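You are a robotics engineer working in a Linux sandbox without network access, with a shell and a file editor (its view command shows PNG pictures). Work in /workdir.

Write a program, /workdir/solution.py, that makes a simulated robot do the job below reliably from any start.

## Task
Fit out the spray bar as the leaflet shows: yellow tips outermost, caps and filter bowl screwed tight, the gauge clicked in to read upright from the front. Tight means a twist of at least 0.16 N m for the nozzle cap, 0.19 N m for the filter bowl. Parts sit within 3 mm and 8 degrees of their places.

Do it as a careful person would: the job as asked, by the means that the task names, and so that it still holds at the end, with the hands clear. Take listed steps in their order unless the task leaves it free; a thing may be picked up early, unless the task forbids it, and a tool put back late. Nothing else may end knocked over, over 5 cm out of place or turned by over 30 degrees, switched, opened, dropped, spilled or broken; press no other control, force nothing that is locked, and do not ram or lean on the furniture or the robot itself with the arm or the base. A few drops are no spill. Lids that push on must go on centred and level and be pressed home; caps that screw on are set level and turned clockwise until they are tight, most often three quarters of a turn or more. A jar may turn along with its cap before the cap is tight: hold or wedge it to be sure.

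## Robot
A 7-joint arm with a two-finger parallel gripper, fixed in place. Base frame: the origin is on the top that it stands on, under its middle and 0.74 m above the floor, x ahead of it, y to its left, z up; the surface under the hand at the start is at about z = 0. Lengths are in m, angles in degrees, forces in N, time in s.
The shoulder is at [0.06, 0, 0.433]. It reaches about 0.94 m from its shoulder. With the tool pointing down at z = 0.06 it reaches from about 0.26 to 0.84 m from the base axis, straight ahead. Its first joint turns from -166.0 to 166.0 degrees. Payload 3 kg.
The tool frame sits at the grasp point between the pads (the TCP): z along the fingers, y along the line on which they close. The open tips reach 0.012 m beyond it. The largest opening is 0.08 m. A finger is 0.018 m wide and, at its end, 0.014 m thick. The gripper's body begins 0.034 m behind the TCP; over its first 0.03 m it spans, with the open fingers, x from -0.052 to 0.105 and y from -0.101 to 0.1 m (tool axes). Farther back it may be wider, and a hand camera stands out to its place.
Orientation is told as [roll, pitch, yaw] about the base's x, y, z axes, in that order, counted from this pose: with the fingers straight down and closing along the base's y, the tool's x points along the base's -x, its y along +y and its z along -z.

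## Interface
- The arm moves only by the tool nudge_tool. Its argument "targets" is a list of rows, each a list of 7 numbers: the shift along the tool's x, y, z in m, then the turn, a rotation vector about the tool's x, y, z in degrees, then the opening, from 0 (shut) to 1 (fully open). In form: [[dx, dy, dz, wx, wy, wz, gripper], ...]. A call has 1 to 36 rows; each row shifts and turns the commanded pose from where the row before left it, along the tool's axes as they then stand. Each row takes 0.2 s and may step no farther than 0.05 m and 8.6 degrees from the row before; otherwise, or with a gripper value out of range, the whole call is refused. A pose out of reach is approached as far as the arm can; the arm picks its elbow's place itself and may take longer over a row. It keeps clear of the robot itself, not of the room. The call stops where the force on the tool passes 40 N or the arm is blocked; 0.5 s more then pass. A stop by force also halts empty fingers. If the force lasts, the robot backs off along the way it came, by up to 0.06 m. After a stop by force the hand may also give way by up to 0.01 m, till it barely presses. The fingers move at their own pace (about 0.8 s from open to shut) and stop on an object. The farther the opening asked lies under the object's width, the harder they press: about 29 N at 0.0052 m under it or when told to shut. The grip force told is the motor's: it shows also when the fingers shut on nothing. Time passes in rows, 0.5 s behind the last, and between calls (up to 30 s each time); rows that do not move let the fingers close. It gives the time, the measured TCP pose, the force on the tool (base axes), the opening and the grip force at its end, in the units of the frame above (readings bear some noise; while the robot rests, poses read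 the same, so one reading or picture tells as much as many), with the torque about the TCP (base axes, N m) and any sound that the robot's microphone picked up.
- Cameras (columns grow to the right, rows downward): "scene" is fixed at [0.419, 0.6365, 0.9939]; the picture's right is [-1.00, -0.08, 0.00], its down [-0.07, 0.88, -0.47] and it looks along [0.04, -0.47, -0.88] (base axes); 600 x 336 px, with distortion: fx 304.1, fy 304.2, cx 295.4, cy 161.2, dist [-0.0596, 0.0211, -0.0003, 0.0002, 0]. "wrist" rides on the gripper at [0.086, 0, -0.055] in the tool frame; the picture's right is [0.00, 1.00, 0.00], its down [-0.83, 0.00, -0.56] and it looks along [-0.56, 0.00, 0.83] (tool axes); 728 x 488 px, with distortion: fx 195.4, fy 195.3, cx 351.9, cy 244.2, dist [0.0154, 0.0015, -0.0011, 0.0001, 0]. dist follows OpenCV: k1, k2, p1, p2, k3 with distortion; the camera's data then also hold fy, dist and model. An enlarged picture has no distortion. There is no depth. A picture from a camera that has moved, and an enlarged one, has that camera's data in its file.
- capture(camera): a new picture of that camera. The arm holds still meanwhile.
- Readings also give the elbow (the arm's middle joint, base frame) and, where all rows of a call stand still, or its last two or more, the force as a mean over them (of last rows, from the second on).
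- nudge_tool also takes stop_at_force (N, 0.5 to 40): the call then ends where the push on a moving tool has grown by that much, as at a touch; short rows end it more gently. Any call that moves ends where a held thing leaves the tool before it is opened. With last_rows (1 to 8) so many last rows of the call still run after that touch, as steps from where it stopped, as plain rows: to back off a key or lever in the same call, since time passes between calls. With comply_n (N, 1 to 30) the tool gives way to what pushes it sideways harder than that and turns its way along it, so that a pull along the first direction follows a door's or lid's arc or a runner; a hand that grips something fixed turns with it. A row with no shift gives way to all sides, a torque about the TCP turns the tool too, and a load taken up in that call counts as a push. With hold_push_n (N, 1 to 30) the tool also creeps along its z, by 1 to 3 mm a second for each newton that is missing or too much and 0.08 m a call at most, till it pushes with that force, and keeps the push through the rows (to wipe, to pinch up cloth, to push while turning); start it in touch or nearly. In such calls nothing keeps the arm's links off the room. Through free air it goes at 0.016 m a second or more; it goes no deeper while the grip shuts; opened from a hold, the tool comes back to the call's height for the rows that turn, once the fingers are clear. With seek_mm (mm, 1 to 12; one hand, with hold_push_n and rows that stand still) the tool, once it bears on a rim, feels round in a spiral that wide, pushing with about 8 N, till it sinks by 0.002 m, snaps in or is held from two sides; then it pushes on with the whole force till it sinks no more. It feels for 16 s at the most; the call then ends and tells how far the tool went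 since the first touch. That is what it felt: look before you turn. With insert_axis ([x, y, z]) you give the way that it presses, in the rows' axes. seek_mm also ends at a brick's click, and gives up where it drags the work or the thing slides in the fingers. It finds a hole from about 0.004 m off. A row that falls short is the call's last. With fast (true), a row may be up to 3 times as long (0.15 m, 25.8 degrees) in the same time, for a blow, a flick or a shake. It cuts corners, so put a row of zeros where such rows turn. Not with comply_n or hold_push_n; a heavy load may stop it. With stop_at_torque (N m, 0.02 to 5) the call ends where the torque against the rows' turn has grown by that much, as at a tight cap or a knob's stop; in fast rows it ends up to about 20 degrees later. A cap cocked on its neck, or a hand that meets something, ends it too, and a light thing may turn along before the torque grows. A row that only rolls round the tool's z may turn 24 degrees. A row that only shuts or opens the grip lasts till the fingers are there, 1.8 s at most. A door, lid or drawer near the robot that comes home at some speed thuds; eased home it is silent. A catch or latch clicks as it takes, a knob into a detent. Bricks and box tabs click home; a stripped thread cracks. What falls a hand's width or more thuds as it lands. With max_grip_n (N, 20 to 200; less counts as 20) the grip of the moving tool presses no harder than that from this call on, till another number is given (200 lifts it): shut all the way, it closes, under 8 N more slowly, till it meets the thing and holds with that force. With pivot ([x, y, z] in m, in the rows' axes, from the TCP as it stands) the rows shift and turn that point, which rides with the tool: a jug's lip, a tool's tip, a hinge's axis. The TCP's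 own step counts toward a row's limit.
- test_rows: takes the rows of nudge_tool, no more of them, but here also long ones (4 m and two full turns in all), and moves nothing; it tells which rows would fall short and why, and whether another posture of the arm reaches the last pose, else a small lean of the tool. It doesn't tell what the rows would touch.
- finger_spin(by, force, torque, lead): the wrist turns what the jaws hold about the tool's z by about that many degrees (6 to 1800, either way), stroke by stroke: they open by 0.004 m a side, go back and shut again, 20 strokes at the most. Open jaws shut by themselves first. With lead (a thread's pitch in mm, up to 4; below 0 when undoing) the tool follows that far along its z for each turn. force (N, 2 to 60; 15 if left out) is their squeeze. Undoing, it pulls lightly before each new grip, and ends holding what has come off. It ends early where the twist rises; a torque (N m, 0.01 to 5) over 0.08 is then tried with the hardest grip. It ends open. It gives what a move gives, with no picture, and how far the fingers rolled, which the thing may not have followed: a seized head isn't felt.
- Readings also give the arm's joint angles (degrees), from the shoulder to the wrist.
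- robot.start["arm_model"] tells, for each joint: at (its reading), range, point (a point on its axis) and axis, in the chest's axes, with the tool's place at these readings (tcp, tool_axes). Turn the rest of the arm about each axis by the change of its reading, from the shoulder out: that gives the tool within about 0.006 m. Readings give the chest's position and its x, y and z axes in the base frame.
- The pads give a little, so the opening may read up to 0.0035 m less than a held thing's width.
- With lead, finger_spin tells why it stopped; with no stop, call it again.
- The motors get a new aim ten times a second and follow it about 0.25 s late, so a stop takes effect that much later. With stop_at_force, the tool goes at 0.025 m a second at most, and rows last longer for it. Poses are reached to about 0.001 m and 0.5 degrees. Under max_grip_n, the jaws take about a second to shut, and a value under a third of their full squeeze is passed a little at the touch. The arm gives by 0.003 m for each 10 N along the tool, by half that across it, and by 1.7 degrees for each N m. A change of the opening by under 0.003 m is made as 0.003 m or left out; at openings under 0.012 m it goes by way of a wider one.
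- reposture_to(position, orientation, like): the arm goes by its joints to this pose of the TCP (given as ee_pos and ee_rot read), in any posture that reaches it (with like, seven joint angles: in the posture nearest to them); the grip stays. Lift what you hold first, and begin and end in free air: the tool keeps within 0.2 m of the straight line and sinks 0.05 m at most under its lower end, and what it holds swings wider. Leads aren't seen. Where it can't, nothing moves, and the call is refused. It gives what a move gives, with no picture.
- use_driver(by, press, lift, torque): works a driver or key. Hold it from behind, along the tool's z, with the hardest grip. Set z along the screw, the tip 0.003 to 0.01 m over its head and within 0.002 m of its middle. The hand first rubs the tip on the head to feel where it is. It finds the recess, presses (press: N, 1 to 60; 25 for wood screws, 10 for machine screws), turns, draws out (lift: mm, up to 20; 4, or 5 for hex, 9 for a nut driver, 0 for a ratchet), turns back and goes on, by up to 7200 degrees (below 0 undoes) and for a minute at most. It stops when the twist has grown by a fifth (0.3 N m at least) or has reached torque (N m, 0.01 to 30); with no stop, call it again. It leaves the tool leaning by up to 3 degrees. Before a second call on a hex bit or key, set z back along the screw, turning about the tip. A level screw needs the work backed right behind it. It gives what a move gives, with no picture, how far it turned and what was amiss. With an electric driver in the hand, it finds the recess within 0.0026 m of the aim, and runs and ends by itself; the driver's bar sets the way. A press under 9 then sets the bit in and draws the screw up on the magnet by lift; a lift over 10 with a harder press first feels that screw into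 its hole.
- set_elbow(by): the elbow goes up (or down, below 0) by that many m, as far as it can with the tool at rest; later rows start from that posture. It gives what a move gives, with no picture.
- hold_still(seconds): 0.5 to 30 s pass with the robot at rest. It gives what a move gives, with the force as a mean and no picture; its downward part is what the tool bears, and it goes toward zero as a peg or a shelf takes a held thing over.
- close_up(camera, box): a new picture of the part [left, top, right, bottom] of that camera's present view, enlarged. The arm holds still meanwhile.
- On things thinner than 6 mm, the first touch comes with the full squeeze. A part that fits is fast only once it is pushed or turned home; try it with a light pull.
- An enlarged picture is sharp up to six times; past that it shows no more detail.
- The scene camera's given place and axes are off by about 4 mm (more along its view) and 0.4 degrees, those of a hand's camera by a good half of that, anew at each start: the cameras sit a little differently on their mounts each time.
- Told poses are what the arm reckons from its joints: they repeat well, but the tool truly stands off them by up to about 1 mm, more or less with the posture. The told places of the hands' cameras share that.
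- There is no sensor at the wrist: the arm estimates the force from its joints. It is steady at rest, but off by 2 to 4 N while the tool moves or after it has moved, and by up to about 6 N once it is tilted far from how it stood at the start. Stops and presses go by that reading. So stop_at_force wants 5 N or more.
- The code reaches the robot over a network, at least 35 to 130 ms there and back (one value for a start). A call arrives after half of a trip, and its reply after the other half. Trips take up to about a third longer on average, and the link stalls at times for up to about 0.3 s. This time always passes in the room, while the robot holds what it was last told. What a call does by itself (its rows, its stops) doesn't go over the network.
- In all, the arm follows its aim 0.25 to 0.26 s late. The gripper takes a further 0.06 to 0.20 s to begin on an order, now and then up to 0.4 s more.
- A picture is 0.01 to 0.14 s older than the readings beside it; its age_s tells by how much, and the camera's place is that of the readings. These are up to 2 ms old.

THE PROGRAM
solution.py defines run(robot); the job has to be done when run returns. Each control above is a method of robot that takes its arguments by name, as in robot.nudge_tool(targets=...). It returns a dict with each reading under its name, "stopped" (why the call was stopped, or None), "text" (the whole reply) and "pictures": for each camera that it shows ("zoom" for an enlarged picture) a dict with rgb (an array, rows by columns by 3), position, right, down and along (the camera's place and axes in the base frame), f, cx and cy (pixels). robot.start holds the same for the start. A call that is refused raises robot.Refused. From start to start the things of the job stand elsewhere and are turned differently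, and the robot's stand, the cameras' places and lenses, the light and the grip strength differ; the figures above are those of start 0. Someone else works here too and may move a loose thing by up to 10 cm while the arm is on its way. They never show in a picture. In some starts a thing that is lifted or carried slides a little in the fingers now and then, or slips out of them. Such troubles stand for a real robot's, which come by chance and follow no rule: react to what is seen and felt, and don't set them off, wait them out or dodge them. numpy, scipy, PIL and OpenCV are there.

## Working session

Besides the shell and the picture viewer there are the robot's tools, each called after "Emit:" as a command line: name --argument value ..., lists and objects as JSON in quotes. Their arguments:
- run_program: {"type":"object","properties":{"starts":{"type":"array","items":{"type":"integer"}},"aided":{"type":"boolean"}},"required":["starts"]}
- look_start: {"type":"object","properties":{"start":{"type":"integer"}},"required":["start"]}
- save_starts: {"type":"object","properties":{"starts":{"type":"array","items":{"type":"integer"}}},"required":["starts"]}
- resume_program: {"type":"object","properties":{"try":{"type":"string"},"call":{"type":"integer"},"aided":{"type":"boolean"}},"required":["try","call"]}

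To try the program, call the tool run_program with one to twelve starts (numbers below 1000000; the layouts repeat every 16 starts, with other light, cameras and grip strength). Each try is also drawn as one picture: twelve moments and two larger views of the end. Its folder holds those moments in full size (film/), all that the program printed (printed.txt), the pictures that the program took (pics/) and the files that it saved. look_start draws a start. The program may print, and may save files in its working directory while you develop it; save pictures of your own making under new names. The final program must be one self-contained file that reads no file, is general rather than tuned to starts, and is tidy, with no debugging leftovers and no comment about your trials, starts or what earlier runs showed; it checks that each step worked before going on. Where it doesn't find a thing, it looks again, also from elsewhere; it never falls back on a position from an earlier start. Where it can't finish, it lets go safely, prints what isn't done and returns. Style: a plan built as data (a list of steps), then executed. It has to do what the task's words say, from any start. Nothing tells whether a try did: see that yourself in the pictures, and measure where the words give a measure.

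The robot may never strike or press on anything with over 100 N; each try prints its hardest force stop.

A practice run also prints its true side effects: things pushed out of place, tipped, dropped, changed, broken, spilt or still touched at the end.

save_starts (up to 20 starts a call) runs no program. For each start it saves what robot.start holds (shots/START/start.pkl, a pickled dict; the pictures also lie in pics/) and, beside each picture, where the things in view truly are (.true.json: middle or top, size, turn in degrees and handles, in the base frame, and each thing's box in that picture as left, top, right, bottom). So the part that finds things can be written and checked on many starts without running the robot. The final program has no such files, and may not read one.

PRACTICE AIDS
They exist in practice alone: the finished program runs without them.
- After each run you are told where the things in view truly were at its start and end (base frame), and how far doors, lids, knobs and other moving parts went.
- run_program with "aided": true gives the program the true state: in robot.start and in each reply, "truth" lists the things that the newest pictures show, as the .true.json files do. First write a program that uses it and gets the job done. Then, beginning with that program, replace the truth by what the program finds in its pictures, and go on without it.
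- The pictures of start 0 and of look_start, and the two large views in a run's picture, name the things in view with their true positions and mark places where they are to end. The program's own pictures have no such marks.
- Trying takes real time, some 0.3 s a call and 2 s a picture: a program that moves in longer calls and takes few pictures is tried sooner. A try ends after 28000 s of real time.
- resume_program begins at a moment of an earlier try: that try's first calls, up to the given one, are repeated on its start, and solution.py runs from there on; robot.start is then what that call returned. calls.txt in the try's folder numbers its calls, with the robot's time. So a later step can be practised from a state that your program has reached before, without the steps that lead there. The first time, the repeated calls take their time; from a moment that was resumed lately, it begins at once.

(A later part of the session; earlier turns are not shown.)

```bash
cd /workdir && cat src/f_work.py
```

```text
# ---------------------------------------------------------------- the work

PLAN = [
    (STRAINER, 'port 1'), (SEAL, 'port 1'), (YELLOW_TIP, 'port 1'), (CAP, 'port 1'),
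    (STRAINER, 'port 2'), (STRAINER, 'port 3'), (STRAINER, 'port 4'),
    (SEAL, 'port 2'), (SEAL, 'port 3'), (SEAL, 'port 4'),
    (BLUE_TIP, 'port 2'), (BLUE_TIP, 'port 3'), (YELLOW_TIP, 'port 4'),
    (CAP, 'port 2'), (CAP, 'port 3'), (CAP, 'port 4'),
    (ELEMENT, 'neck'), (BOWL, 'neck'), (GAUGE, 'coupler'),
]
ARM_GIVE = 0.0003     # m for each N along the tool
FINGER_TIPS = 0.012   # m beyond the TCP
THREAD_LEAD = 3       # mm for each turn
NEEDLE_AT_REST = 220  # its bearing in the bar's frame when the dial reads upright from the front


@dataclass
class Load:
    """The part in the hand, with its pose in the tool frame."""
    kind: Kind
    held: Pose
    askew: bool = False
    needle: np.ndarray = None
    tries: int = 0

    @property
    def points(self):
        return Thing(self.kind, self.held).solid.skin(0.01)


class Fitter:
    def __init__(self, robot):
        self.arm = Arm(robot)
        self.bench = self.planner = self.load = None
        self.failed = []

    # ---- moving and looking

    def travel(self, goal, posture):
        route = self.planner.route(posture, self.load.points if self.load else None)
        for frame, via in zip([*self.arm.model.frames(route)[:-1], goal], route):
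            self.arm.swing(frame, via)
            self.check_grip()

    @contextmanager
    def visit(self, way):
        """Goes to the top of a way, and back there afterwards from wherever on it the hand is."""
        self.travel(way.goal.shifted(way.hover), way.posture)
        try:
            yield
        finally:
            self.withdraw(way)

    def withdraw(self, way):
        """Goes back up a way. A part that holds fast is let go."""
        arm = self.arm
        rise = way.goal.origin[2] + way.lift[2] - arm.aim.origin[2]
        if rise > 0:
            lifted = arm.aim.shifted(UP * rise)
            if self.load and arm.move(lifted, 0.005, stop_at_force=18):
                self.let_go()
            arm.reach(lifted, 0.008)
        share = (way.goal.origin[2] + way.hover[2] - arm.aim.origin[2]) / (way.hover[2] - way.lift[2])
        if share > 0.05:
            arm.reach(arm.aim.shifted((way.hover - way.lift) * share), 0.02)

    def lookout(self, azimuth, reach, height):
        """A frame of the tool that looks down on the bench, with its posture (None if out of reach)."""
        model = self.arm.model
        frame = Frame(model.shoulder * (1, 1, 0) + level(azimuth) * reach + UP * height, tool_axes(azimuth, -15))
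        origins, axes = frame.origin[None], frame.axes[None]
        postures, reached = model.inverse(origins, axes, model.seeds(origins, axes)[:, 0])
        return frame, postures[0] if reached[0] else None

    def survey(self):
        """Calibrates the camera on the fingers, finds the fixed things, then the sockets and the parts."""
        arm = self.arm
        arm.set_opening(0.08)
        views, fingers = [], []
        for azimuths in ((-60, 0, 60), (30, -30, -90, 90)):
            for azimuth in azimuths:
                arm.swing(*self.lookout(azimuth, 0.36, 0.36))
                fingers.append(arm.picture(arm.tool.origin, 0.085))
                views.append(arm.look())
            try:
                arm.calibrate(fingers, views)
                self.bench = Bench(views)
                break
            except Trouble as trouble:
                last = trouble
        else:
            raise last
        self.planner = Planner(arm, self.bench)
        sightings = []
        for along in sorted((-0.15, 0.17, 0.5), key=lambda u: -bearing(self.bench.bar.outer([u, 0, 0]))):
            self.look_at(self.bench.bar.outer([along, 0, 0]))
            sightings += self.sight_sockets()
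        self.bench.align_bar(sightings)

    def sight_sockets(self):
        """The places of the nearby sockets."""
        whole, sightings = View(self.arm.lens, self.arm.tool @ self.arm.mount, self.arm.blockers(self.arm.tool)), []
        for name, (_, _, _, (shape, height)) in SOCKETS.items():
            pose = self.bench.socket(name, height)
            if whole.shows(pose.foot[None], 0.008)[0] and angle_between(whole.camera.origin - pose.foot, UP) < 36:
                view = self.arm.look(pose.foot, 0.05)
                pose, quality = shape.fit(shape.search(pose, view, 0.012)[0], view, (0.003, 0.003, 0.001))
                if quality > 0.7:
                    sightings.append((name, pose.foot))
        return sightings

    def look_at(self, point, height=0.3):
        """Goes to where the camera overlooks a point and notes the parts that it sees."""
        offset = (point - self.arm.model.shoulder) * (1, 1, 0)
        body, fingers = hand_points(0.08, 0.03)
        for back in (0., 0.08, 0.16, 0.24):
            frame, posture = self.lookout(bearing(offset), np.clip(np.linalg.norm(offset) - back, 0.36, 0.66 - back), height)
            if posture is not None and clearance(frame.outer(np.vstack([body, fingers])), self.bench.obstacles()).min() > 0.025:
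                self.travel(frame, posture)
                self.arm.set_opening(0.08)
                self.bench.notice(self.arm.look(), self.arm.look)
                return

    def search(self, kind):
        """Looks all over the bench, from near to far, until a part of that kind turns up."""
        top = self.bench.top
        points = top.frame.outer(patch(*(np.linspace(0.13 - half, half - 0.13, int(half / 0.11)) for half in top.high[:2])))
        for point in sorted(points, key=lambda point: np.linalg.norm(point - self.arm.tool.origin)):
            if any(thing.kind is kind for thing in self.bench.loose):
                return
            self.look_at(point, 0.24)
        if not any(thing.kind is kind for thing in self.bench.loose):
            raise Trouble(f'no {kind.name} was found')

    def look_closely(self, shape, pose, span):
        """An enlarged view of something that should lie within a span of that pose."""
        middle, size = pose.at(shape.height / 2), max(shape.height, 2 * shape.radius)
        view = self.arm.look(middle, size + 0.02 + 2 * span)
        view.blockers += self.bench.screens(view.camera.origin, middle, 0.7 * size + span, pose)
        return view

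    def measure(self, shape, pose, span, *doubts):
        return shape.locate(pose, self.look_closely(shape, pose, span), span, *doubts)

    def cost_of(self, way):
        """A way's cost, raised for each time that the like of it has failed."""
        return way.cost + 3 * sum(np.linalg.norm(frame.origin - way.goal.origin) < 0.015
                                  and angle_between(frame.axes[:, 0], way.goal.axes[:, 0]) < 25 for frame in self.failed)

    # ---- the part in the hand

    def is_holding(self):
        kind = self.load.kind
        return not self.arm.lost_hold and self.arm.gap > kind.width - (0.0011 if kind.squeeze else 0.004)

    def check_grip(self):
        if self.load and not self.is_holding():
            raise Trouble(f'the {self.load.kind.name} slipped out of the fingers')

    def measure_load(self):
        """Finds out how the part sits in the fingers now."""
        if not self.load:
            raise Trouble('the part did not come with the hand')
        load, shape = self.load, self.load.kind.held
        if load.askew:
            return self.check_grip()
        view = self.arm.look(load.held.outer(self.arm.tool).at(shape.height / 2), max(shape.height, 2 * shape.radius) + 0.035)
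        self.check_grip()
        pose = shape.follow(load.held.outer(view.tool), view, load.kind.play)
        if shape.likeness(pose, view) < 0.35:
            raise Trouble(f'the {load.kind.name} was not seen in the fingers')
        load.held = between_pads(pose.inner(view.tool))
        if load.kind is GAUGE and (load.needle is None or shape.legibility(pose, view) > 0.6):
            load.needle = shape.needle(pose, view) @ view.tool.axes

    # ---- taking a part

    def choose(self, kind, socket):
        """The best part of a kind and the way to take it."""
        seat = self.bench.socket(socket, kind.seat)
        turns = lattice(HEADINGS, [0] if kind.torque else LEANS)
        onward = np.full(len(turns), np.inf)
        for way in self.planner.placings(kind, socket, [grasp_frame(kind, seat, tool_axes(*angles)) for angles in turns]):
            onward[way.index] = way.cost
        things = sorted((thing for thing in self.bench.loose if thing.kind is kind),
                        key=lambda thing: np.linalg.norm(thing.pose.foot - seat.foot))
        best = np.inf, None, None
        for thing in things:
            for way in self.planner.grasps(thing):
                lean = upright_lean(thing.pose.inner(way.goal))
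                fitting = np.abs(turns[:, 1] - lean) < (2 if kind.torque else 5.5)
                if kind is GAUGE:
                    fitting &= np.abs((turns[:, 0] - way.heading + 180) % 360 - 180) < 6
                direct = onward[fitting].min(initial=np.inf) + (lean / 30) ** 2
                by_bench = 5 + (max(lean - 22 - kind.slack, -50 - kind.slack - lean, 0) / 6) + (lean / 60) ** 2
                best = min(best, (self.cost_of(way) + min(direct, by_bench), thing, way), key=lambda option: option[0])
            if best[0] < 1.5:
                break
        if best[1]:
            return best[1:]
        for thing in things:
            ways = self.planner.pinches(thing)
            if ways:
                return thing, min(ways, key=self.cost_of)
        self.look_at(things[0].pose.foot, 0.2)
        raise Trouble(f'the hand has no way to the {kind.name}')

    def take(self, thing, way):
        arm, kind = self.arm, thing.kind
        arm.set_opening(opening_for(kind, way.askew))
        self.failed.append(way.goal)
        with self.visit(way):
            self.bench.notice(arm.look(), arm.look, thing)
            goal = self.aim_at(thing, way.goal, way.askew, 0.008)
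            if self.planner.clearances(*(np.array([value]) for value in (goal.origin, goal.axes, way.lift, way.hover)),
                                       arm.opening, self.bench.obstacles(thing.pose))[0] < 0.0003:
                self.failed.pop()
                raise Trouble(f'the way to the {kind.name} is not free')
            arm.reach(goal.shifted(way.hover))
            if arm.move(goal.shifted(way.lift), 0.01, stop_at_force=10) or arm.move(goal, 0.004, stop_at_force=10):
                raise Trouble(f'the hand met something on its way to the {kind.name}')
            goal = self.aim_at(thing, goal, way.askew, 0.003)
            if np.linalg.norm(goal.origin - arm.tool.origin) > 0.0012 and not way.askew:
                arm.move(goal, 0.004, stop_at_force=10)
            self.close_on(thing, way.askew)
        self.failed.pop()
        self.measure_load()

    def aim_at(self, thing, goal, askew, span):
        """Looks at a part again, unless it is hidden from here, and corrects the frame to grip it in."""
        kind, shape, before = thing.kind, thing.shape, thing.pose
        view = self.look_closely(shape, before, span)
        if view.shows(thing.solid.skin(0.005)).mean() < 0.4:
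            return goal
        thing.pose, likeness = shape.locate(before, view, span, (0, 0, 0) if abs(before.axis[2]) > 0.999 else (2, 2, 4))
        if likeness < 0.5:
            self.bench.loose.remove(thing)
            raise Trouble(f'the {kind.name} is no longer where it was')
        if askew:
            return goal.shifted((thing.pose.at(kind.grip) - before.at(kind.grip)) * (1, 1, 0))
        swivel = (bearing(thing.pose.axis) - bearing(goal.axes[:, 1])) % 180 - 90 if before.is_lying else 0
        return grasp_frame(kind, thing.pose, turn(UP * swivel) @ goal.axes)

    def close_on(self, thing, askew):
        arm, kind = self.arm, thing.kind
        held = thing.pose.inner(arm.tool)
        arm.set_opening(kind.squeeze)
        arm.lost_hold = False
        self.bench.loose.remove(thing)
        self.load = Load(kind, held if askew else between_pads(held), askew)
        if not self.is_holding() or (arm.gap > 2 * kind.shape.radius + 0.002 and not askew):
            self.let_go()
            raise Trouble(f'the fingers missed the {kind.name}')

    # ---- putting it down on the bench

    def set_down(self):
        """Stands the part on a free spot, or lays it there if the hand cannot lean that far.
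        A part that is held askew goes down as it came up."""
        arm, load, kind = self.arm, self.load, self.load.kind
        lean = upright_lean(load.held)
        leans = [lean - np.sign(lean) * tilt for tilt in (0, kind.slack / 2, kind.slack, 90, 80, 100, 110)]
        for axes in [arm.tool.axes] if load.askew else [tool_axes(0, lean) for lean in leans if -62 < lean < 40]:
            for spot in self.planner.free_spots(kind, arm.tool.origin):
                goals = [self.resting_frame(turn(UP * heading) @ axes, spot) for heading in HEADINGS]
                ways = self.planner.ways(goals, 0.006, 0.072, opening_for(kind, load.askew), self.bench.obstacles(), load.points)
                if ways and ways[0].cost < 4:
                    return self.lower(ways[0], spot)
        raise Trouble(f'there is no room to put the {kind.name} down')

    def resting_frame(self, axes, spot):
        """The tool's frame with which the part in it just touches the bench at a spot."""
        shape, pose = self.load.kind.shape, self.load.held.outer(Frame(np.zeros(3), axes))
        lowest_pad = (axes @ PAD_MIDDLE)[2] - pad_reach(axes[2])
        return Frame(spot - np.r_[pose.at(shape.height / 2)[:2], min(shape.lowest_point(pose), lowest_pad - 0.001)], axes)

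    def lower(self, way, spot):
        arm = self.arm
        with self.visit(way):
            self.measure_load()
            goal = self.resting_frame(way.goal.axes, spot)
            if not arm.move(goal.shifted(way.lift), 0.01, stop_at_force=10):
                arm.move(goal.shifted(UP * -0.001), 0.002, stop_at_force=6)
            self.let_go()
        self.bench.notice(arm.look(), arm.look)

    def let_go(self):
        self.arm.set_opening(opening_for(self.load.kind, self.load.askew))
        self.load = None

    # ---- putting it on the bar

    def way_to_socket(self, socket):
        """The way to the socket for the part as it is held, or None."""
        load, kind = self.load, self.load.kind
        if load.askew or load.tries > 2 or (kind.torque and abs(upright_lean(load.held)) > 3):
            return None
        seat = self.bench.socket(socket, kind.seat)
        goals = [self.seating_frame(heading, seat) for heading in (HEADINGS[:1] if kind is GAUGE else HEADINGS)]
        ways = self.planner.placings(kind, socket, goals, load.points, self.peek(goals[0], socket)) \
            or self.planner.placings(kind, socket, goals, load.points)
        return min(ways, key=self.cost_of, default=None)

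    def peek(self, goal, socket):
        """How far the part has to hover beyond its socket for the camera to see what it goes onto."""
        kind, (shape, height) = self.load.kind, self.load.kind.guide
        shown = shape.z[1:][shape.coloured]
        guide = Cylinder(self.bench.socket(socket, height + shown.min()), shape.radius, np.ptp(shown)).skin(1)
        for peek in np.arange(0, 0.05, 0.005):
            hover = goal.shifted(UP * (kind.entry - kind.seat + 0.016) + np.cross(goal.axes[:, 1], UP) * peek)
            rays = np.linspace(self.arm.mount.origin, hover.inner(guide), 40).reshape(-1, 3)
            if Thing(kind, self.load.held).solid.distance(rays).min() > 0:
                break
        return peek

    def seating_frame(self, heading, seat):
        """The tool's frame with which the part in it has the pose of the seat."""
        load = self.load
        axes = upright_axes(load.held, heading)
        if load.kind is GAUGE:
            axes = turn(UP * (bearing(self.bench.bar.axes[:, 0]) + NEEDLE_AT_REST - bearing(axes @ load.needle))) @ axes
        return Frame(seat.foot - axes @ load.held.foot, axes)

    def find_seat(self, kind, socket):
        """Where the part's foot belongs, by a look at what it goes onto."""
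        shape, height = kind.guide
        expected = self.bench.socket(socket, height)
        pose, likeness = self.measure(shape, expected, 0.003, (0, 0, 0), 0.0005)
        if likeness < 0.5 or np.linalg.norm(pose.foot - expected.foot) > 0.004:
            pose = expected
        return Pose(np.r_[pose.foot[:2], kind.seat], UP)

    def put(self, socket, way):
        arm, kind = self.arm, self.load.kind
        self.load.tries += 1
        self.failed.append(way.goal)
        with self.visit(way):
            self.measure_load()
            seat = self.find_seat(kind, socket)
            goal = self.seating_frame(way.heading, seat)
            if angle_between(goal.axes[:, 2], way.goal.axes[:, 2]) > (3 if kind.torque else 6):
                raise Trouble(f'the {kind.name} has turned in the fingers')
            arm.reach(goal.shifted(way.lift), 0.008)
            self.check_grip()
            arm.heard = ''
            if not self.seat(goal):
                raise Trouble(f'the {kind.name} does not go into place')
            if kind.torque:
                self.screw(kind)
            self.let_go()
        if kind is GAUGE and 'snap' not in arm.heard:
            self.press_home(seat, way)
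        self.check_seat(kind, socket, seat)

    def check_seat(self, kind, socket, seat):
        """Looks at a part that was put on. One that isn't in its place counts as loose again."""
        pose, likeness = self.measure(kind.fitted, seat, 0.003, (3, 3, 0))
        off = pose.foot - seat.foot
        if likeness < 0.5 or angle_between(pose.axis, UP) > 8 or np.hypot(*off[:2]) > 0.005 or abs(off[2]) > 0.0045:
            self.bench.loose += [Thing(kind, pose, socket)] * (likeness >= 0.5)
            raise Trouble(f'the {kind.name} is not in its place')
        self.bench.fitted.append(Thing(kind, self.bench.socket(socket, kind.seat), socket))

    def press_home(self, seat, way):
        """Presses the gauge in with the fingertips on its rim."""
        arm = self.arm
        over = Frame(seat.at(GAUGE.shape.height + FINGER_TIPS), tool_axes(way.heading))
        arm.reach(over.shifted(UP * 0.02))
        arm.set_opening(0.034)
        arm.move(over.shifted(UP * -0.012), 0.003, stop_at_force=34)
        arm.reach(over.shifted(UP * 0.02))
        arm.set_opening(opening_for(GAUGE))

    def seat(self, goal):
        """Pushes the part down into its place, or onto its thread. Tells whether it got there."""
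        arm, kind, held = self.arm, self.load.kind, self.load.held
        pads_below_foot = max(0., (held.foot - PAD_MIDDLE) @ held.axis + pad_reach(held.axis))
        deepest = goal.origin[2] - 0.001 - ARM_GIVE * kind.push
        arm.move(goal.shifted(UP * (0.012 if kind.torque else 0.003)), 0.003, stop_at_force=kind.push)
        for _ in range(4):
            before = arm.tool.origin[2]
            arm.move(Frame(np.r_[arm.aim.origin[:2], deepest], goal.axes), 0.0012, stop_at_force=kind.push)
            if arm.tool.origin[2] - goal.origin[2] < pads_below_foot + (0.012 if kind.torque else 0.002):
                return True
            if before - arm.tool.origin[2] < 0.0005:
                break
        return False

    def screw(self, kind):
        """Turns a part until the twist is reached twice over, the second time without its turning on."""
        for _ in range(6):
            stopped = self.arm.call('finger_spin', by=1440, force=15, torque=kind.torque, lead=THREAD_LEAD)
            if stopped and 'twist' in stopped and self.arm.reply['fingers rolled'] < 10:
                return True
        return False

    # ---- one step of the plan

    def fit(self, kind, socket):
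        trouble = Trouble(f'the {kind.name} could not be gripped the right way')
        self.failed = []
        for _ in range(16):
            try:
                if not self.load:
                    self.search(kind)
                    self.take(*self.choose(kind, socket))
                way = self.way_to_socket(socket)
                if way:
                    return self.put(socket, way)
                self.set_down()
            except Trouble as latest:
                trouble = latest
                self.recover()
        raise trouble

    def recover(self):
        """Lets things come to rest and, with an empty hand, looks at what lies under it."""
        self.arm.call('hold_still', seconds=2.)
        if self.load and not self.is_holding():
            self.load = None
        if not self.load:
            self.look_at(self.arm.tool.origin, 0.22)

    def retire(self):
        """Puts down whatever the hand still holds and takes the hand up, clear of the bench."""
        with suppress(Trouble):
            if self.load and self.is_holding():
                self.set_down()
            self.load = None
            if self.planner:
                self.travel(*self.lookout(bearing(self.arm.tool.origin), 0.36, 0.36))


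def run(robot):
    fitter, done = Fitter(robot), 0
    try:
        fitter.survey()
        for kind, socket in PLAN:
            fitter.fit(kind, socket)
            done += 1
    except Trouble as trouble:
        print(f'Stopped because {trouble}. Not done:', ', '.join(f'{kind.name} on {socket}' for kind, socket in PLAN[done:]))
    fitter.retire()
```

```bash
cd /workdir && cat dev_common.py dev_wrap.py off.py ed.py; cat tr.sh sh.sh; cat v/layouts.txt | head -60
```

```text
import pickle as _pickle, time as _time
class Tap:
    """dev only: logs every call and keeps the pictures"""
    def __init__(s, robot):
        s._r = robot; s.start = robot.start; s.Refused = robot.Refused; s.n = 0; s.f = open('log.txt', 'w', buffering=1)
    def note(s, *a): print('  #', *a, file=s.f)
    def __getattr__(s, name):
        def call(**kw):
            short = {k: (f'{len(v)} rows sum {np.round(np.sum(v, 0)[:6] * [1e3, 1e3, 1e3, 1, 1, 1], 1).tolist()} g {v[-1][6] * 80:.1f}' if k == 'targets' else np.round(v, 3).tolist() if isinstance(v, (list, float)) else v) for k, v in kw.items()}
            try: r = getattr(s._r, name)(**kw)
            except s.Refused as e:
                print('REFUSED', name, short, e, file=s.f); raise
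            s.n += 1
            if name in ('capture', 'close_up'): print(s.n, name, file=s.f); s.truth = r.get('truth') or []
            elif name == 'test_rows': print(s.n, name, r['text'], file=s.f)
            elif name != 'hold_still' or kw['seconds'] > .5:
                extra = [l for l in r['text'].split('\n') if l.split(':')[0] not in r or l.startswith('stopped')]
                print(s.n, name, short, '->', r['time'], r['ee_pos'], r['ee_rot'], 'F', r['ft_force'], 'T', r['torque'], 'gap', r['finger_gap'], r['gripper_force'], r['stopped'] or '', extra or '',
                      {k: v for k, v in r.items() if k not in ('stopped', 'text', 'time', 'ee_pos', 'ee_rot', 'ft_force', 'torque', 'finger_gap', 'gripper_force', 'joint angles', 'elbow', 'chest position', 'chest axes', 'pictures', 'truth') and not k.startswith('joints allow')} or '',
                      r['joint angles'] if name == 'reposture_to' else '', file=s.f)
            return r
        return call


# ======== dev only
_R = lambda x, n=1: np.round(np.asarray(x, float), n).tolist()
def _fmt(x):
    if isinstance(x, Pose): return f"P{_R(x.foot * 1e3)}" + ('' if x.axis[2] > .99999 else f"ax{_R(x.axis, 3)}")
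    if isinstance(x, Way): return f"Way({'ASKEW ' * x.askew}at {_R(x.goal.origin * 1e3)} h{x.heading % 360:.0f} l{np.degrees(np.arctan2(-x.goal.axes[2, 0], -x.goal.axes[2, 2])):.0f} hov{_R(x.hover * 1e3, 0)} c{x.cost:.2f} q{_R(x.posture, 0)})"
    if isinstance(x, Frame): return f"F{_R(x.origin * 1e3)} h{(bearing(x.axes[:, 1]) - 90) % 360:.1f}"
    if isinstance(x, Thing): return x.kind.name + _fmt(x.pose)
    if isinstance(x, Kind): return x.name
    if isinstance(x, Shape): return 'S' + x.channel
    if isinstance(x, (tuple, list)): return '(' + ' '.join(map(_fmt, x)) + ')'
    if isinstance(x, np.ndarray): return str(_R(x, 3))
    if isinstance(x, (float, np.floating)): return f'{x:.3g}'
    if isinstance(x, View): return 'view'
    if callable(x): return 'fn'
    return str(x)
_T = {}
def _true(c):
    L = _T['tap'].truth
    L = L.get('things', []) if isinstance(L, dict) else L
    L = [t for t in L if 'centre' in t]
    if not L: return ''
    t = min(L, key=lambda t: np.linalg.norm(t['centre'] - c))
    return f" TRUE {t['name'].split()[-1]} d{_R((t['centre'] - c) * 1e3)} tilt {t.get('tilt')} yaw {t.get('yaw')}" if np.linalg.norm(t['centre'] - c) < .03 else ' TRUE none'
def _wrap(cls, name, enter=False, after=None):
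    f = getattr(cls, name)
    def g(self, *a, **k):
        if enter: _T['tap'].note('>', name, _fmt(a))
        t = _time.process_time()
        try: r = f(self, *a, **k)
        except Trouble as e:
            if not getattr(e, 'said', 0): _T['tap'].note('!! TROUBLE in', name, e); e.said = 1
            raise
        if after: _T['tap'].note(name, after(self, r, *a))
        elif not enter: _T['tap'].note(name, _fmt(a), '->', _fmt(r), f'{_time.process_time() - t:.1f}s' if _time.process_time() - t > 1 else '')
        return r
    setattr(cls, name, g)
_look = Arm.look
def _look2(self, point=None, width=None):
    import sys
    keep = self.picture; got = []
    self.picture = lambda *a: got.append(keep(*a)) or got[0]
    try: v = _look(self, point, width)
    finally: del self.picture
    pic = dict(got[0]); pic['jpg'] = cv2.imencode('.jpg', pic.pop('rgb'), [cv2.IMWRITE_JPEG_QUALITY, 97, cv2.IMWRITE_JPEG_SAMPLING_FACTOR, cv2.IMWRITE_JPEG_SAMPLING_FACTOR_444])[1]
    _pickle.dump(dict(name=sys._getframe(1).f_code.co_name, pic=pic, camera=v.camera.__dict__, tool=v.tool.__dict__, gap=self.gap, point=point, call=_T['tap'].n, truth=_T['tap'].truth), _T['views']); _T['views'].flush()
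    return v
Arm.look = _look2
_fit = Shape.fit
def _fit2(self, pose, view, *a, **k):
    r = _fit(self, pose, view, *a, **k)
    _pickle.dump(dict(fit=_T['tap'].n, shape=(self.channel, np.c_[self.r * 1e3, self.z * 1e3, np.r_[0, self.coloured]], self.contrast, self.flanks), start=pose.__dict__, pose=r[0].__dict__, q=r[1]), _T['views'])
    return r
Shape.fit = _fit2
for _n in ('fit', 'take', 'put', 'set_down', 'lower', 'look_at', 'screw', 'recover', 'press_home', 'retire', 'search'): _wrap(Fitter, _n, True)
for _n in ('choose', 'way_to_socket', 'seat', 'sight_sockets'): _wrap(Fitter, _n)
_wrap(Shape, 'locate', after=lambda sh, r, p, *a: _fmt(sh) + _fmt(p) + '->' + _fmt(r[:2]) + _true(r[0].at(sh.height / 2)))
def _likes(cls):
    f = cls.likeness
    def g(self, pose, view):
        r = _T['like'] = f(self, pose, view); _T['pose'] = pose; return r
    cls.likeness = g
_likes(Shape); _likes(Dial)
_wrap(Fitter, 'measure_load', after=lambda s, r: f"like {_T['like']:.2f} d{_R((_T['pose'].inner(s.arm.tool).foot - s.load.held.foot) * 1e3)} " + _fmt(s.load.held) + f' lean {upright_lean(s.load.held):.1f} tilt {angle_between(s.load.held.outer(s.arm.tool).axis, UP):.1f}' + _true(s.load.held.outer(s.arm.tool).at(s.load.kind.shape.height / 2)) + (f' needle {bearing(s.arm.tool.axes @ s.load.needle) - bearing(s.bench.bar.axes[:, 0]):.1f}' if s.load.needle is not None else ''))
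_wrap(Bench, 'identify', after=lambda s, r, k, *a: k.name + _fmt(r))
_wrap(Bench, 'notice', after=lambda s, r, *a: ' '.join(str(sum(t.kind is k for t in s.loose)) for k in KINDS))
_wrap(Bench, 'align_bar', after=lambda s, r, S: _fmt(s.bar) + str([(n, _R(s.bar.inner(p) * 1e3 - (SOCKETS[n][0] * 1e3, 0, SOCKETS[n][3][1] * 1e3))) for n, p in S]))
def _dump(s, r):
    b = s.bench
    _pickle.dump(dict(start={k: v for k, v in _T['tap'].start.items() if k != 'truth'}, tint=b.tint, bar=b.bar.__dict__, boxes=[(x.frame.__dict__, x.low, x.high) for x in (b.top, b.tray, *b.leaflet)],
                      loose=[(t.kind.name, t.pose.__dict__) for t in b.loose], stands=[(c.pose.__dict__, c.radius, c.height) for c in b.stands]), open('bench.pkl', 'wb'))
    return _fmt(b.loose) + ' mount ' + str(_R(s.arm.mount.origin * 1e3, 2))
_wrap(Fitter, 'survey', after=_dump)
_run = run
def run(robot):
    _T['tap'] = Tap(robot); _T['views'] = open('views.pkl', 'wb')
    try: _run(_T['tap'])
    finally: _T['views'].close()
"""offline planner harness: fitter('runs/X') -> Fitter with the surveyed bench"""
from lib import *
class Stub:
    Refused=Exception
    def __init__(s,start): s.start=start
def fitter(run):
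    d=pickle.load(open(run+'/bench.pkl','rb'))
    f=Fitter(Stub(d['start'])); b=Bench.__new__(Bench)
    b.tint=d['tint']; b.bar=Frame(**d['bar']); b.top,b.tray,*b.leaflet=[Box(Frame(**fr),lo,hi) for fr,lo,hi in d['boxes']]
    L=b.leaflet[1].frame; b.leaflet=[Box(L @ Frame(np.zeros(3), turn([-30, 0, 0])), (-0.215, -0.003, 0), (0.215, 0.008, 0.31)),Box(L, (-0.215, 0, 0), (0.215, 0.196, 0.003))]
    K={k.name:k for k in KINDS}
    b.loose=[Thing(K[n],Pose(**p)) for n,p in d['loose']]; b.fitted=[]; b.stands=[Cylinder(Pose(**p),r,h) for p,r,h in d['stands']]
    f.bench=b; f.planner=Planner(f.arm,b); return f
R=lambda x,n=0: np.round(np.asarray(x,float),n).tolist()
def fw(x): return f"h{x.heading%360:.0f} l{np.degrees(np.arctan2(-x.goal.axes[2,0],-x.goal.axes[2,2])):.0f} hov{R(x.hover*1e3)} c{x.cost:.2f} q{R(x.posture)}"
def near(f,x,y): return min(f.bench.loose,key=lambda t:np.linalg.norm(t.pose.foot[:2]-(x,y)))
A,B,C,D,E,F=[f'/workdir/src/{x}.py' for x in 'a_geometry b_vision c_bench d_arm e_plan f_work'.split()]
W='/workdir/dev_wrap.py'
def sub(path, old, new):
    s=open(path).read(); assert s.count(old)==1, (path, old, s.count(old))
    open(path,'w').write(s.replace(old,new))
def between(path, a, b, new):
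    """replaces from a up to (not including) b"""
    s=open(path).read(); assert s.count(a)==1, (a, s.count(a)); i=s.index(a); j=s.index(b,i+1) if b else len(s)
    open(path,'w').write(s[:i]+new+s[j:])
#!/bin/sh
# tr.sh runs/X... : troubles per run
for r in "$@"; do echo "== $r $(tail -1 $r/printed.txt | cut -c1-110)"; awk '/^[0-9]+ /{n=$1} /> fit /{step=$0; sub(/.*fit /,"",step)} /!! TROUBLE/{t=$0; sub(/.*TROUBLE in /,"",t); print "  " n, step, substr(t,1,90)} /> set_down/{print "  " n, step, "set_down"} /> press_home/{print "  " n, "press_home"} /left the tool/{print "  " n, "DROP in", $2} /REFUSED/{print "  " n, substr($0,1,150)}' $r/log.txt | awk '{k=$0; sub(/^ *[0-9]+/,"",k); if(k==p){c++} else {if(c>0)print "     x" c+1; c=0; print}; p=k} END{if(c>0)print "     x" c+1}'; done
#!/bin/sh
# sh.sh run [from-pattern] : notes and nudges, short
./lg.sh "$1" | grep -v identify | awk -v p="${2:-.}" '$0~p{f=1} f' | grep -v -E '^[0-9]+ R' | sed -e 's/stopped in row.*/STOP/' -e 's/ T \[[^]]*\]//' -e 's/{mean force[^]]*\]//' -e 's/0\.0 0\.0 0\.0\]/]/' | cut -c1-210
start 0 16 seals [[0.687, 0.286], [0.655, 0.254], [0.623, 0.222], [0.591, 0.19]] [-135.0]
   base in bench [ 0.62  -0.284]
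    blue spray tip     [0.196, -0.266, 0.011] r=0.33 bench [0.67  0.043] [0.021, 0.021, 0.022] 174.0 0 
    blue spray tip     [0.175, -0.215, 0.011] r=0.28 bench [ 0.648 -0.008] [0.021, 0.021, 0.022] -165.0 0 
    filter element     [0.548, 0.387, 0.028] r=0.67 bench [-0.041 -0.17 ] [0.026, 0.026, 0.056] -129.0 0 
    nozzle cap         [0.24, -0.226, 0.014] r=0.33 bench [0.61  0.046] [0.034, 0.034, 0.028] -151.0 0 
    nozzle cap         [0.14, -0.313, 0.014] r=0.34 bench [0.742 0.037] [0.034, 0.034, 0.028] -141.0 0 
    nozzle cap         [0.372, -0.352, 0.014] r=0.51 bench [0.606 0.228] [0.034, 0.034, 0.028] -138.0 0 
    nozzle cap         [0.294, -0.308, 0.014] r=0.43 bench [0.63  0.142] [0.034, 0.034, 0.028] 63.0 0 
    nozzle strainer    [0.378, 0.166, 0.022] r=0.41 bench [ 0.235 -0.134] [0.021, 0.021, 0.043] 48.0 0 
    nozzle strainer    [0.605, 0.024, 0.022] r=0.61 bench [0.175 0.127] [0.021, 0.021, 0.043] 160.0 0 
    nozzle strainer    [0.388, 0.233, 0.022] r=0.45 bench [ 0.181 -0.174] [0.021, 0.021, 0.043] 172.0 0 
    nozzle strainer    [0.829, 0.14, 0.022] r=0.84 bench [-0.065  0.204] [0.021, 0.021, 0.043] 47.0 0 
    yellow spray tip   [0.056, -0.241, 0.011] r=0.25 bench [ 0.751 -0.074] [0.021, 0.021, 0.022] -132.0 0 
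start 1 16 seals [[0.787, -0.284], [0.742, -0.284], [0.697, -0.284], [0.652, -0.284]] [180.0]
   base in bench [ 0.72  -0.284]
    blue spray tip     [-0.067, -0.384, 0.011] r=0.39 bench [0.786 0.1  ] [0.021, 0.021, 0.022] -167.0 0 
    blue spray tip     [0.123, -0.223, 0.011] r=0.25 bench [ 0.596 -0.061] [0.021, 0.021, 0.022] -152.0 0 
    filter element     [0.602, -0.348, 0.028] r=0.70 bench [0.118 0.064] [0.026, 0.026, 0.056] -172.0 0 
    nozzle cap         [0.178, -0.47, 0.014] r=0.50 bench [0.542 0.186] [0.034, 0.034, 0.028] -168.0 0 
    nozzle cap         [-0.008, -0.317, 0.014] r=0.32 bench [0.728 0.033] [0.034, 0.034, 0.028] 74.0 0 
    nozzle cap         [0.105, -0.325, 0.014] r=0.34 bench [0.614 0.041] [0.034, 0.034, 0.028] -168.0 0 
    nozzle strainer    [0.747, -0.488, 0.022] r=0.89 bench [-0.027  0.204] [0.021, 0.021, 0.043] -161.0 0 
    nozzle strainer    [0.733, -0.197, 0.022] r=0.76 bench [-0.013 -0.087] [0.021, 0.021, 0.043] -104.0 0 
    nozzle strainer    [0.565, -0.183, 0.022] r=0.59 bench [ 0.155 -0.101] [0.021, 0.021, 0.043] -172.0 0 
    nozzle strainer    [0.321, -0.205, 0.022] r=0.38 bench [ 0.398 -0.079] [0.021, 0.021, 0.043] 72.0 0 
    yellow spray tip   [0.146, -0.166, 0.011] r=0.22 bench [ 0.574 -0.118] [0.021, 0.021, 0.022] -109.0 0 
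    yellow spray tip   [0.093, -0.4, 0.011] r=0.41 bench [0.626 0.116] [0.021, 0.021, 0.022] 179.0 0 
start 2 15 seals [] []
    blue spray tip     [0.144, -0.17, 0.011] r=0.22 bench [0. 0.] [0.021, 0.021, 0.022] -87.0 0 
    blue spray tip     [0.387, 0.111, 0.011] r=0.40 bench [0. 0.] [0.021, 0.021, 0.022] -71.0 0 
    filter bowl        [0.193, 0.517, 0.023] r=0.55 bench [0. 0.] [0.047, 0.047, 0.061] -121.0 93 
    filter element     [0.396, 0.303, 0.028] r=0.50 bench [0. 0.] [0.026, 0.026, 0.056] -81.0 0 
    nozzle cap         [0.461, -0.003, 0.014] r=0.46 bench [0. 0.] [0.034, 0.034, 0.028] -86.0 0 
    nozzle cap         [0.209, -0.103, 0.014] r=0.23 bench [0. 0.] [0.034, 0.034, 0.028] -92.0 0 
    nozzle cap         [0.337, 0.02, 0.014] r=0.34 bench [0. 0.] [0.034, 0.034, 0.028] -60.0 0 
    nozzle cap         [0.345, -0.087, 0.014] r=0.36 bench [0. 0.] [0.034, 0.034, 0.028] -72.0 0 
    nozzle strainer    [0.431, 0.41, 0.022] r=0.59 bench [0. 0.] [0.021, 0.021, 0.043] 102.0 0 
    nozzle strainer    [0.391, 0.467, 0.022] r=0.61 bench [0. 0.] [0.021, 0.021, 0.043] -6.0 0 
    nozzle strainer    [0.202, 0.737, 0.022] r=0.76 bench [0. 0.] [0.021, 0.021, 0.043] 171.0 0 
    nozzle strainer    [0.222, 0.278, 0.022] r=0.36 bench [0. 0.] [0.021, 0.021, 0.043] 155.0 0 
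    pressure gauge     [0.19, 0.125, 0.031] r=0.23 bench [0. 0.] [0.05, 0.05, 0.048] -90.0 0 
    yellow spray tip   [0.155, 0.063, 0.011] r=0.17 bench [0. 0.] [0.021, 0.021, 0.022] -98.0 0 
    yellow spray tip   [0.26, -0.07, 0.011] r=0.27 bench [0. 0.] [0.021, 0.021, 0.022] -80.0 0 
start 3 16 seals [[0.742, -0.284], [0.697, -0.284], [0.652, -0.284]] [180.0]
   base in bench [ 0.697 -0.284]
    blue spray tip     [-0.06, -0.257, 0.011] r=0.26 bench [ 0.757 -0.027] [0.021, 0.021, 0.022] -176.0 0 
    blue spray tip     [0.166, -0.206, 0.011] r=0.26 bench [ 0.531 -0.078] [0.021, 0.021, 0.022] -158.0 0 
    filter element     [0.875, -0.185, 0.028] r=0.89 bench [-0.178 -0.099] [0.026, 0.026, 0.056] -18.0 0 
    nozzle cap         [0.075, -0.215, 0.014] r=0.23 bench [ 0.622 -0.069] [0.034, 0.034, 0.028] -164.0 0 
    nozzle cap         [-0.001, -0.325, 0.014] r=0.33 bench [0.698 0.041] [0.034, 0.034, 0.028] 168.0 0 
    nozzle cap         [0.124, -0.389, 0.014] r=0.41 bench [0.573 0.105] [0.034, 0.034, 0.028] -10.0 0 
    nozzle cap         [0.064, -0.318, 0.014] r=0.32 bench [0.633 0.034] [0.034, 0.034, 0.028] -15.0 0 
    nozzle strainer    [0.817, -0.384, 0.022] r=0.90 bench [-0.12  0.1 ] [0.021, 0.021, 0.043] 32.0 0 
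    nozzle strainer    [0.701, -0.162, 0.022] r=0.72 bench [-0.004 -0.122] [0.021, 0.021, 0.043] -108.0 0 
    nozzle strainer    [0.446, -0.413, 0.022] r=0.61 bench [0.251 0.129] [0.021, 0.021, 0.043] 14.0 0 
    nozzle strainer    [0.552, -0.395, 0.022] r=0.68 bench [0.145 0.111] [0.021, 0.021, 0.043] -100.0 0 
    yellow spray tip   [0.125, -0.167, 0.011] r=0.21 bench [ 0.572 -0.117] [0.021, 0.021, 0.022] -180.0 0 
    yellow spray tip   [0.023, -0.238, 0.011] r=0.24 bench [ 0.674 -0.046] [0.021, 0.021, 0.022] -178.0 0 
start 4 16 seals [[0.284, 0.442], [0.284, 0.397], [0.284, 0.353]] [-90.0]
```

```bash
cd /workdir; ls runs | tail -30; cat lib.py; cat vw.py; cat t27.py
```

```text
015_start0
016_start0
017_start0
018_start0
019_start0
020_start0
021_start0
021_start2
021_start4
022_start2
023_start0
023_start1
023_start2
023_start3
023_start4
023_start5
024_start4
025_start4
027_start1
027_start2
028_start1
028_start2
029_start2
030_start2
030_start3
030_start4
030_start5
030_start6
030_start7
031_start2
import glob
for _f in sorted(glob.glob('/workdir/src/*.py')): exec(compile(open(_f).read(), _f, 'exec'))
from tools import save, montage
import pickle, json, time
"""viewer: vw.py rundir call [call ...] -> v/a.png ; list: vw.py rundir"""
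import sys, pickle, numpy as np, cv2
from lib import *
def load(run):
    out=[]
    with open(run+'/views.pkl','rb') as f:
        while True:
            try: out.append(pickle.load(f))
            except EOFError: break
    return out
def mkview(d):
    pic=dict(d['pic']); pic['rgb']=cv2.imdecode(pic.pop('jpg'),cv2.IMREAD_COLOR)
    tool=Frame(**d['tool'])
    v=View(pic,Frame(**d['camera']),[Box(tool@b.frame,b.low,b.high) for b in finger_boxes(d['gap'])+HAND_BODY[:1]]); v.tool=tool; v.rgb=pic['rgb']; v.call=d['call']; v.name=d['name']; v.gap=d['gap']
    return v
def views_of(run):
    return {d['call']:d for d in load(run) if 'pic' in d}
def draw(v,pairs,img=None,scale=1):
    img=v.rgb.copy() if img is None else img
    for shape,pose,col in pairs:
        p=shape.contour(pose,v)[0]
        for x,y in v.project(p): cv2.circle(img,(int(round(x*16)),int(round(y*16))),14,col,-1,cv2.LINE_AA,4)
    return img
def sheet(imgs,cols=3,size=(546,366),out='v/a.png'):
    imgs=[cv2.resize(i,size,interpolation=cv2.INTER_AREA) for i in imgs]
    cols=min(cols,len(imgs))
    while len(imgs)%cols: imgs.append(np.zeros_like(imgs[0]))
    cv2.imwrite(out,np.vstack([np.hstack(imgs[k:k+cols]) for k in range(0,len(imgs),cols)])[...,::-1])
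if __name__=='__main__':
    D=load(sys.argv[1]); args=[a for a in sys.argv[2:] if not a.startswith('-')]
    if not args:
        print(' '.join(f"{d['call']}:{d['name'][:9]}" for d in D if 'pic' in d and d['name']!='find_new')); sys.exit()
    imgs=[]
    for c in map(int,args):
        d=min((d for d in D if 'pic' in d),key=lambda d:abs(d['call']-c)); v=mkview(d)
        fits=[f for f in D if f.get('fit')==d['call']]
        img=v.rgb.copy()
        if '-g' in sys.argv: img=(255*(img/255.)**.55).astype(np.uint8)
        if fits and '-n' not in sys.argv:
            f=max(fits,key=lambda f:f['q']); img=draw(v,[(Shape(*f['shape']),Pose(**f['pose']),(255,0,255))],img)
        cv2.putText(img,f"{d['call']} {d['name']}"+(f" q{max(f['q'] for f in fits):.2f}" if fits else ''),(5,22),0,.75,(255,255,255),2)
        imgs.append(img)
    sheet(imgs,*((2,(728,488)) if len(imgs)<=4 and '-s' not in sys.argv else (3,(485,325))))
from off import *
from t22 import show
f=fitter('runs/030_start2'); t=near(f,.155,.063); t.pose.foot[2]=0
f.bench.loose=[x for x in f.bench.loose if x is t or x.kind not in (STRAINER,SEAL,BLUE_TIP,YELLOW_TIP)]
f.bench.fitted=[Thing(k,f.bench.socket(s,k.seat),s) for k,s in PLAN[:12]]
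show(f,t)
f.bench.loose.remove(near(f,.19,.125)); print('no gauge'); show(f,t)
f=fitter('runs/030_start7'); t=near(f,.171,.033); t.pose.foot[2]=0
f.bench.loose=[x for x in f.bench.loose if x is t or x.kind not in (STRAINER,SEAL,BLUE_TIP,YELLOW_TIP)]
f.bench.fitted=[Thing(k,f.bench.socket(s,k.seat),s) for k,s in PLAN[:12]]
print('layout 7',[(x.kind.name,R(x.pose.foot*1e3)) for x in f.bench.loose]); show(f,t)
```

Emit:
look_start --start 2

```text
time: 0.0
ee_pos: [0.4835, -0.0408, 0.3477]
ee_rot: [0.0, 0.0, 0.0]
ft_force: [0.0, 0.0, 0.0]
torque: [0.0, 0.0, 0.0]
finger_gap: 0.08
gripper_force: 0.1
joint angles: [-5.0, -14.2, -0.5, 147.8, -0.2, 46.4, -5.4]
elbow: [0.0619, -0.001, 0.76]
chest position: [-0.0002, -0.0, 0.4329]
chest axes: [[1.0, 0.0, 0.0], [0.0, 1.0, 0.0], [0.0, 0.0, 1.0]]
pictures: runs/032_start2/pics/000_scene.png, runs/032_start2/pics/000_wrist.png
```

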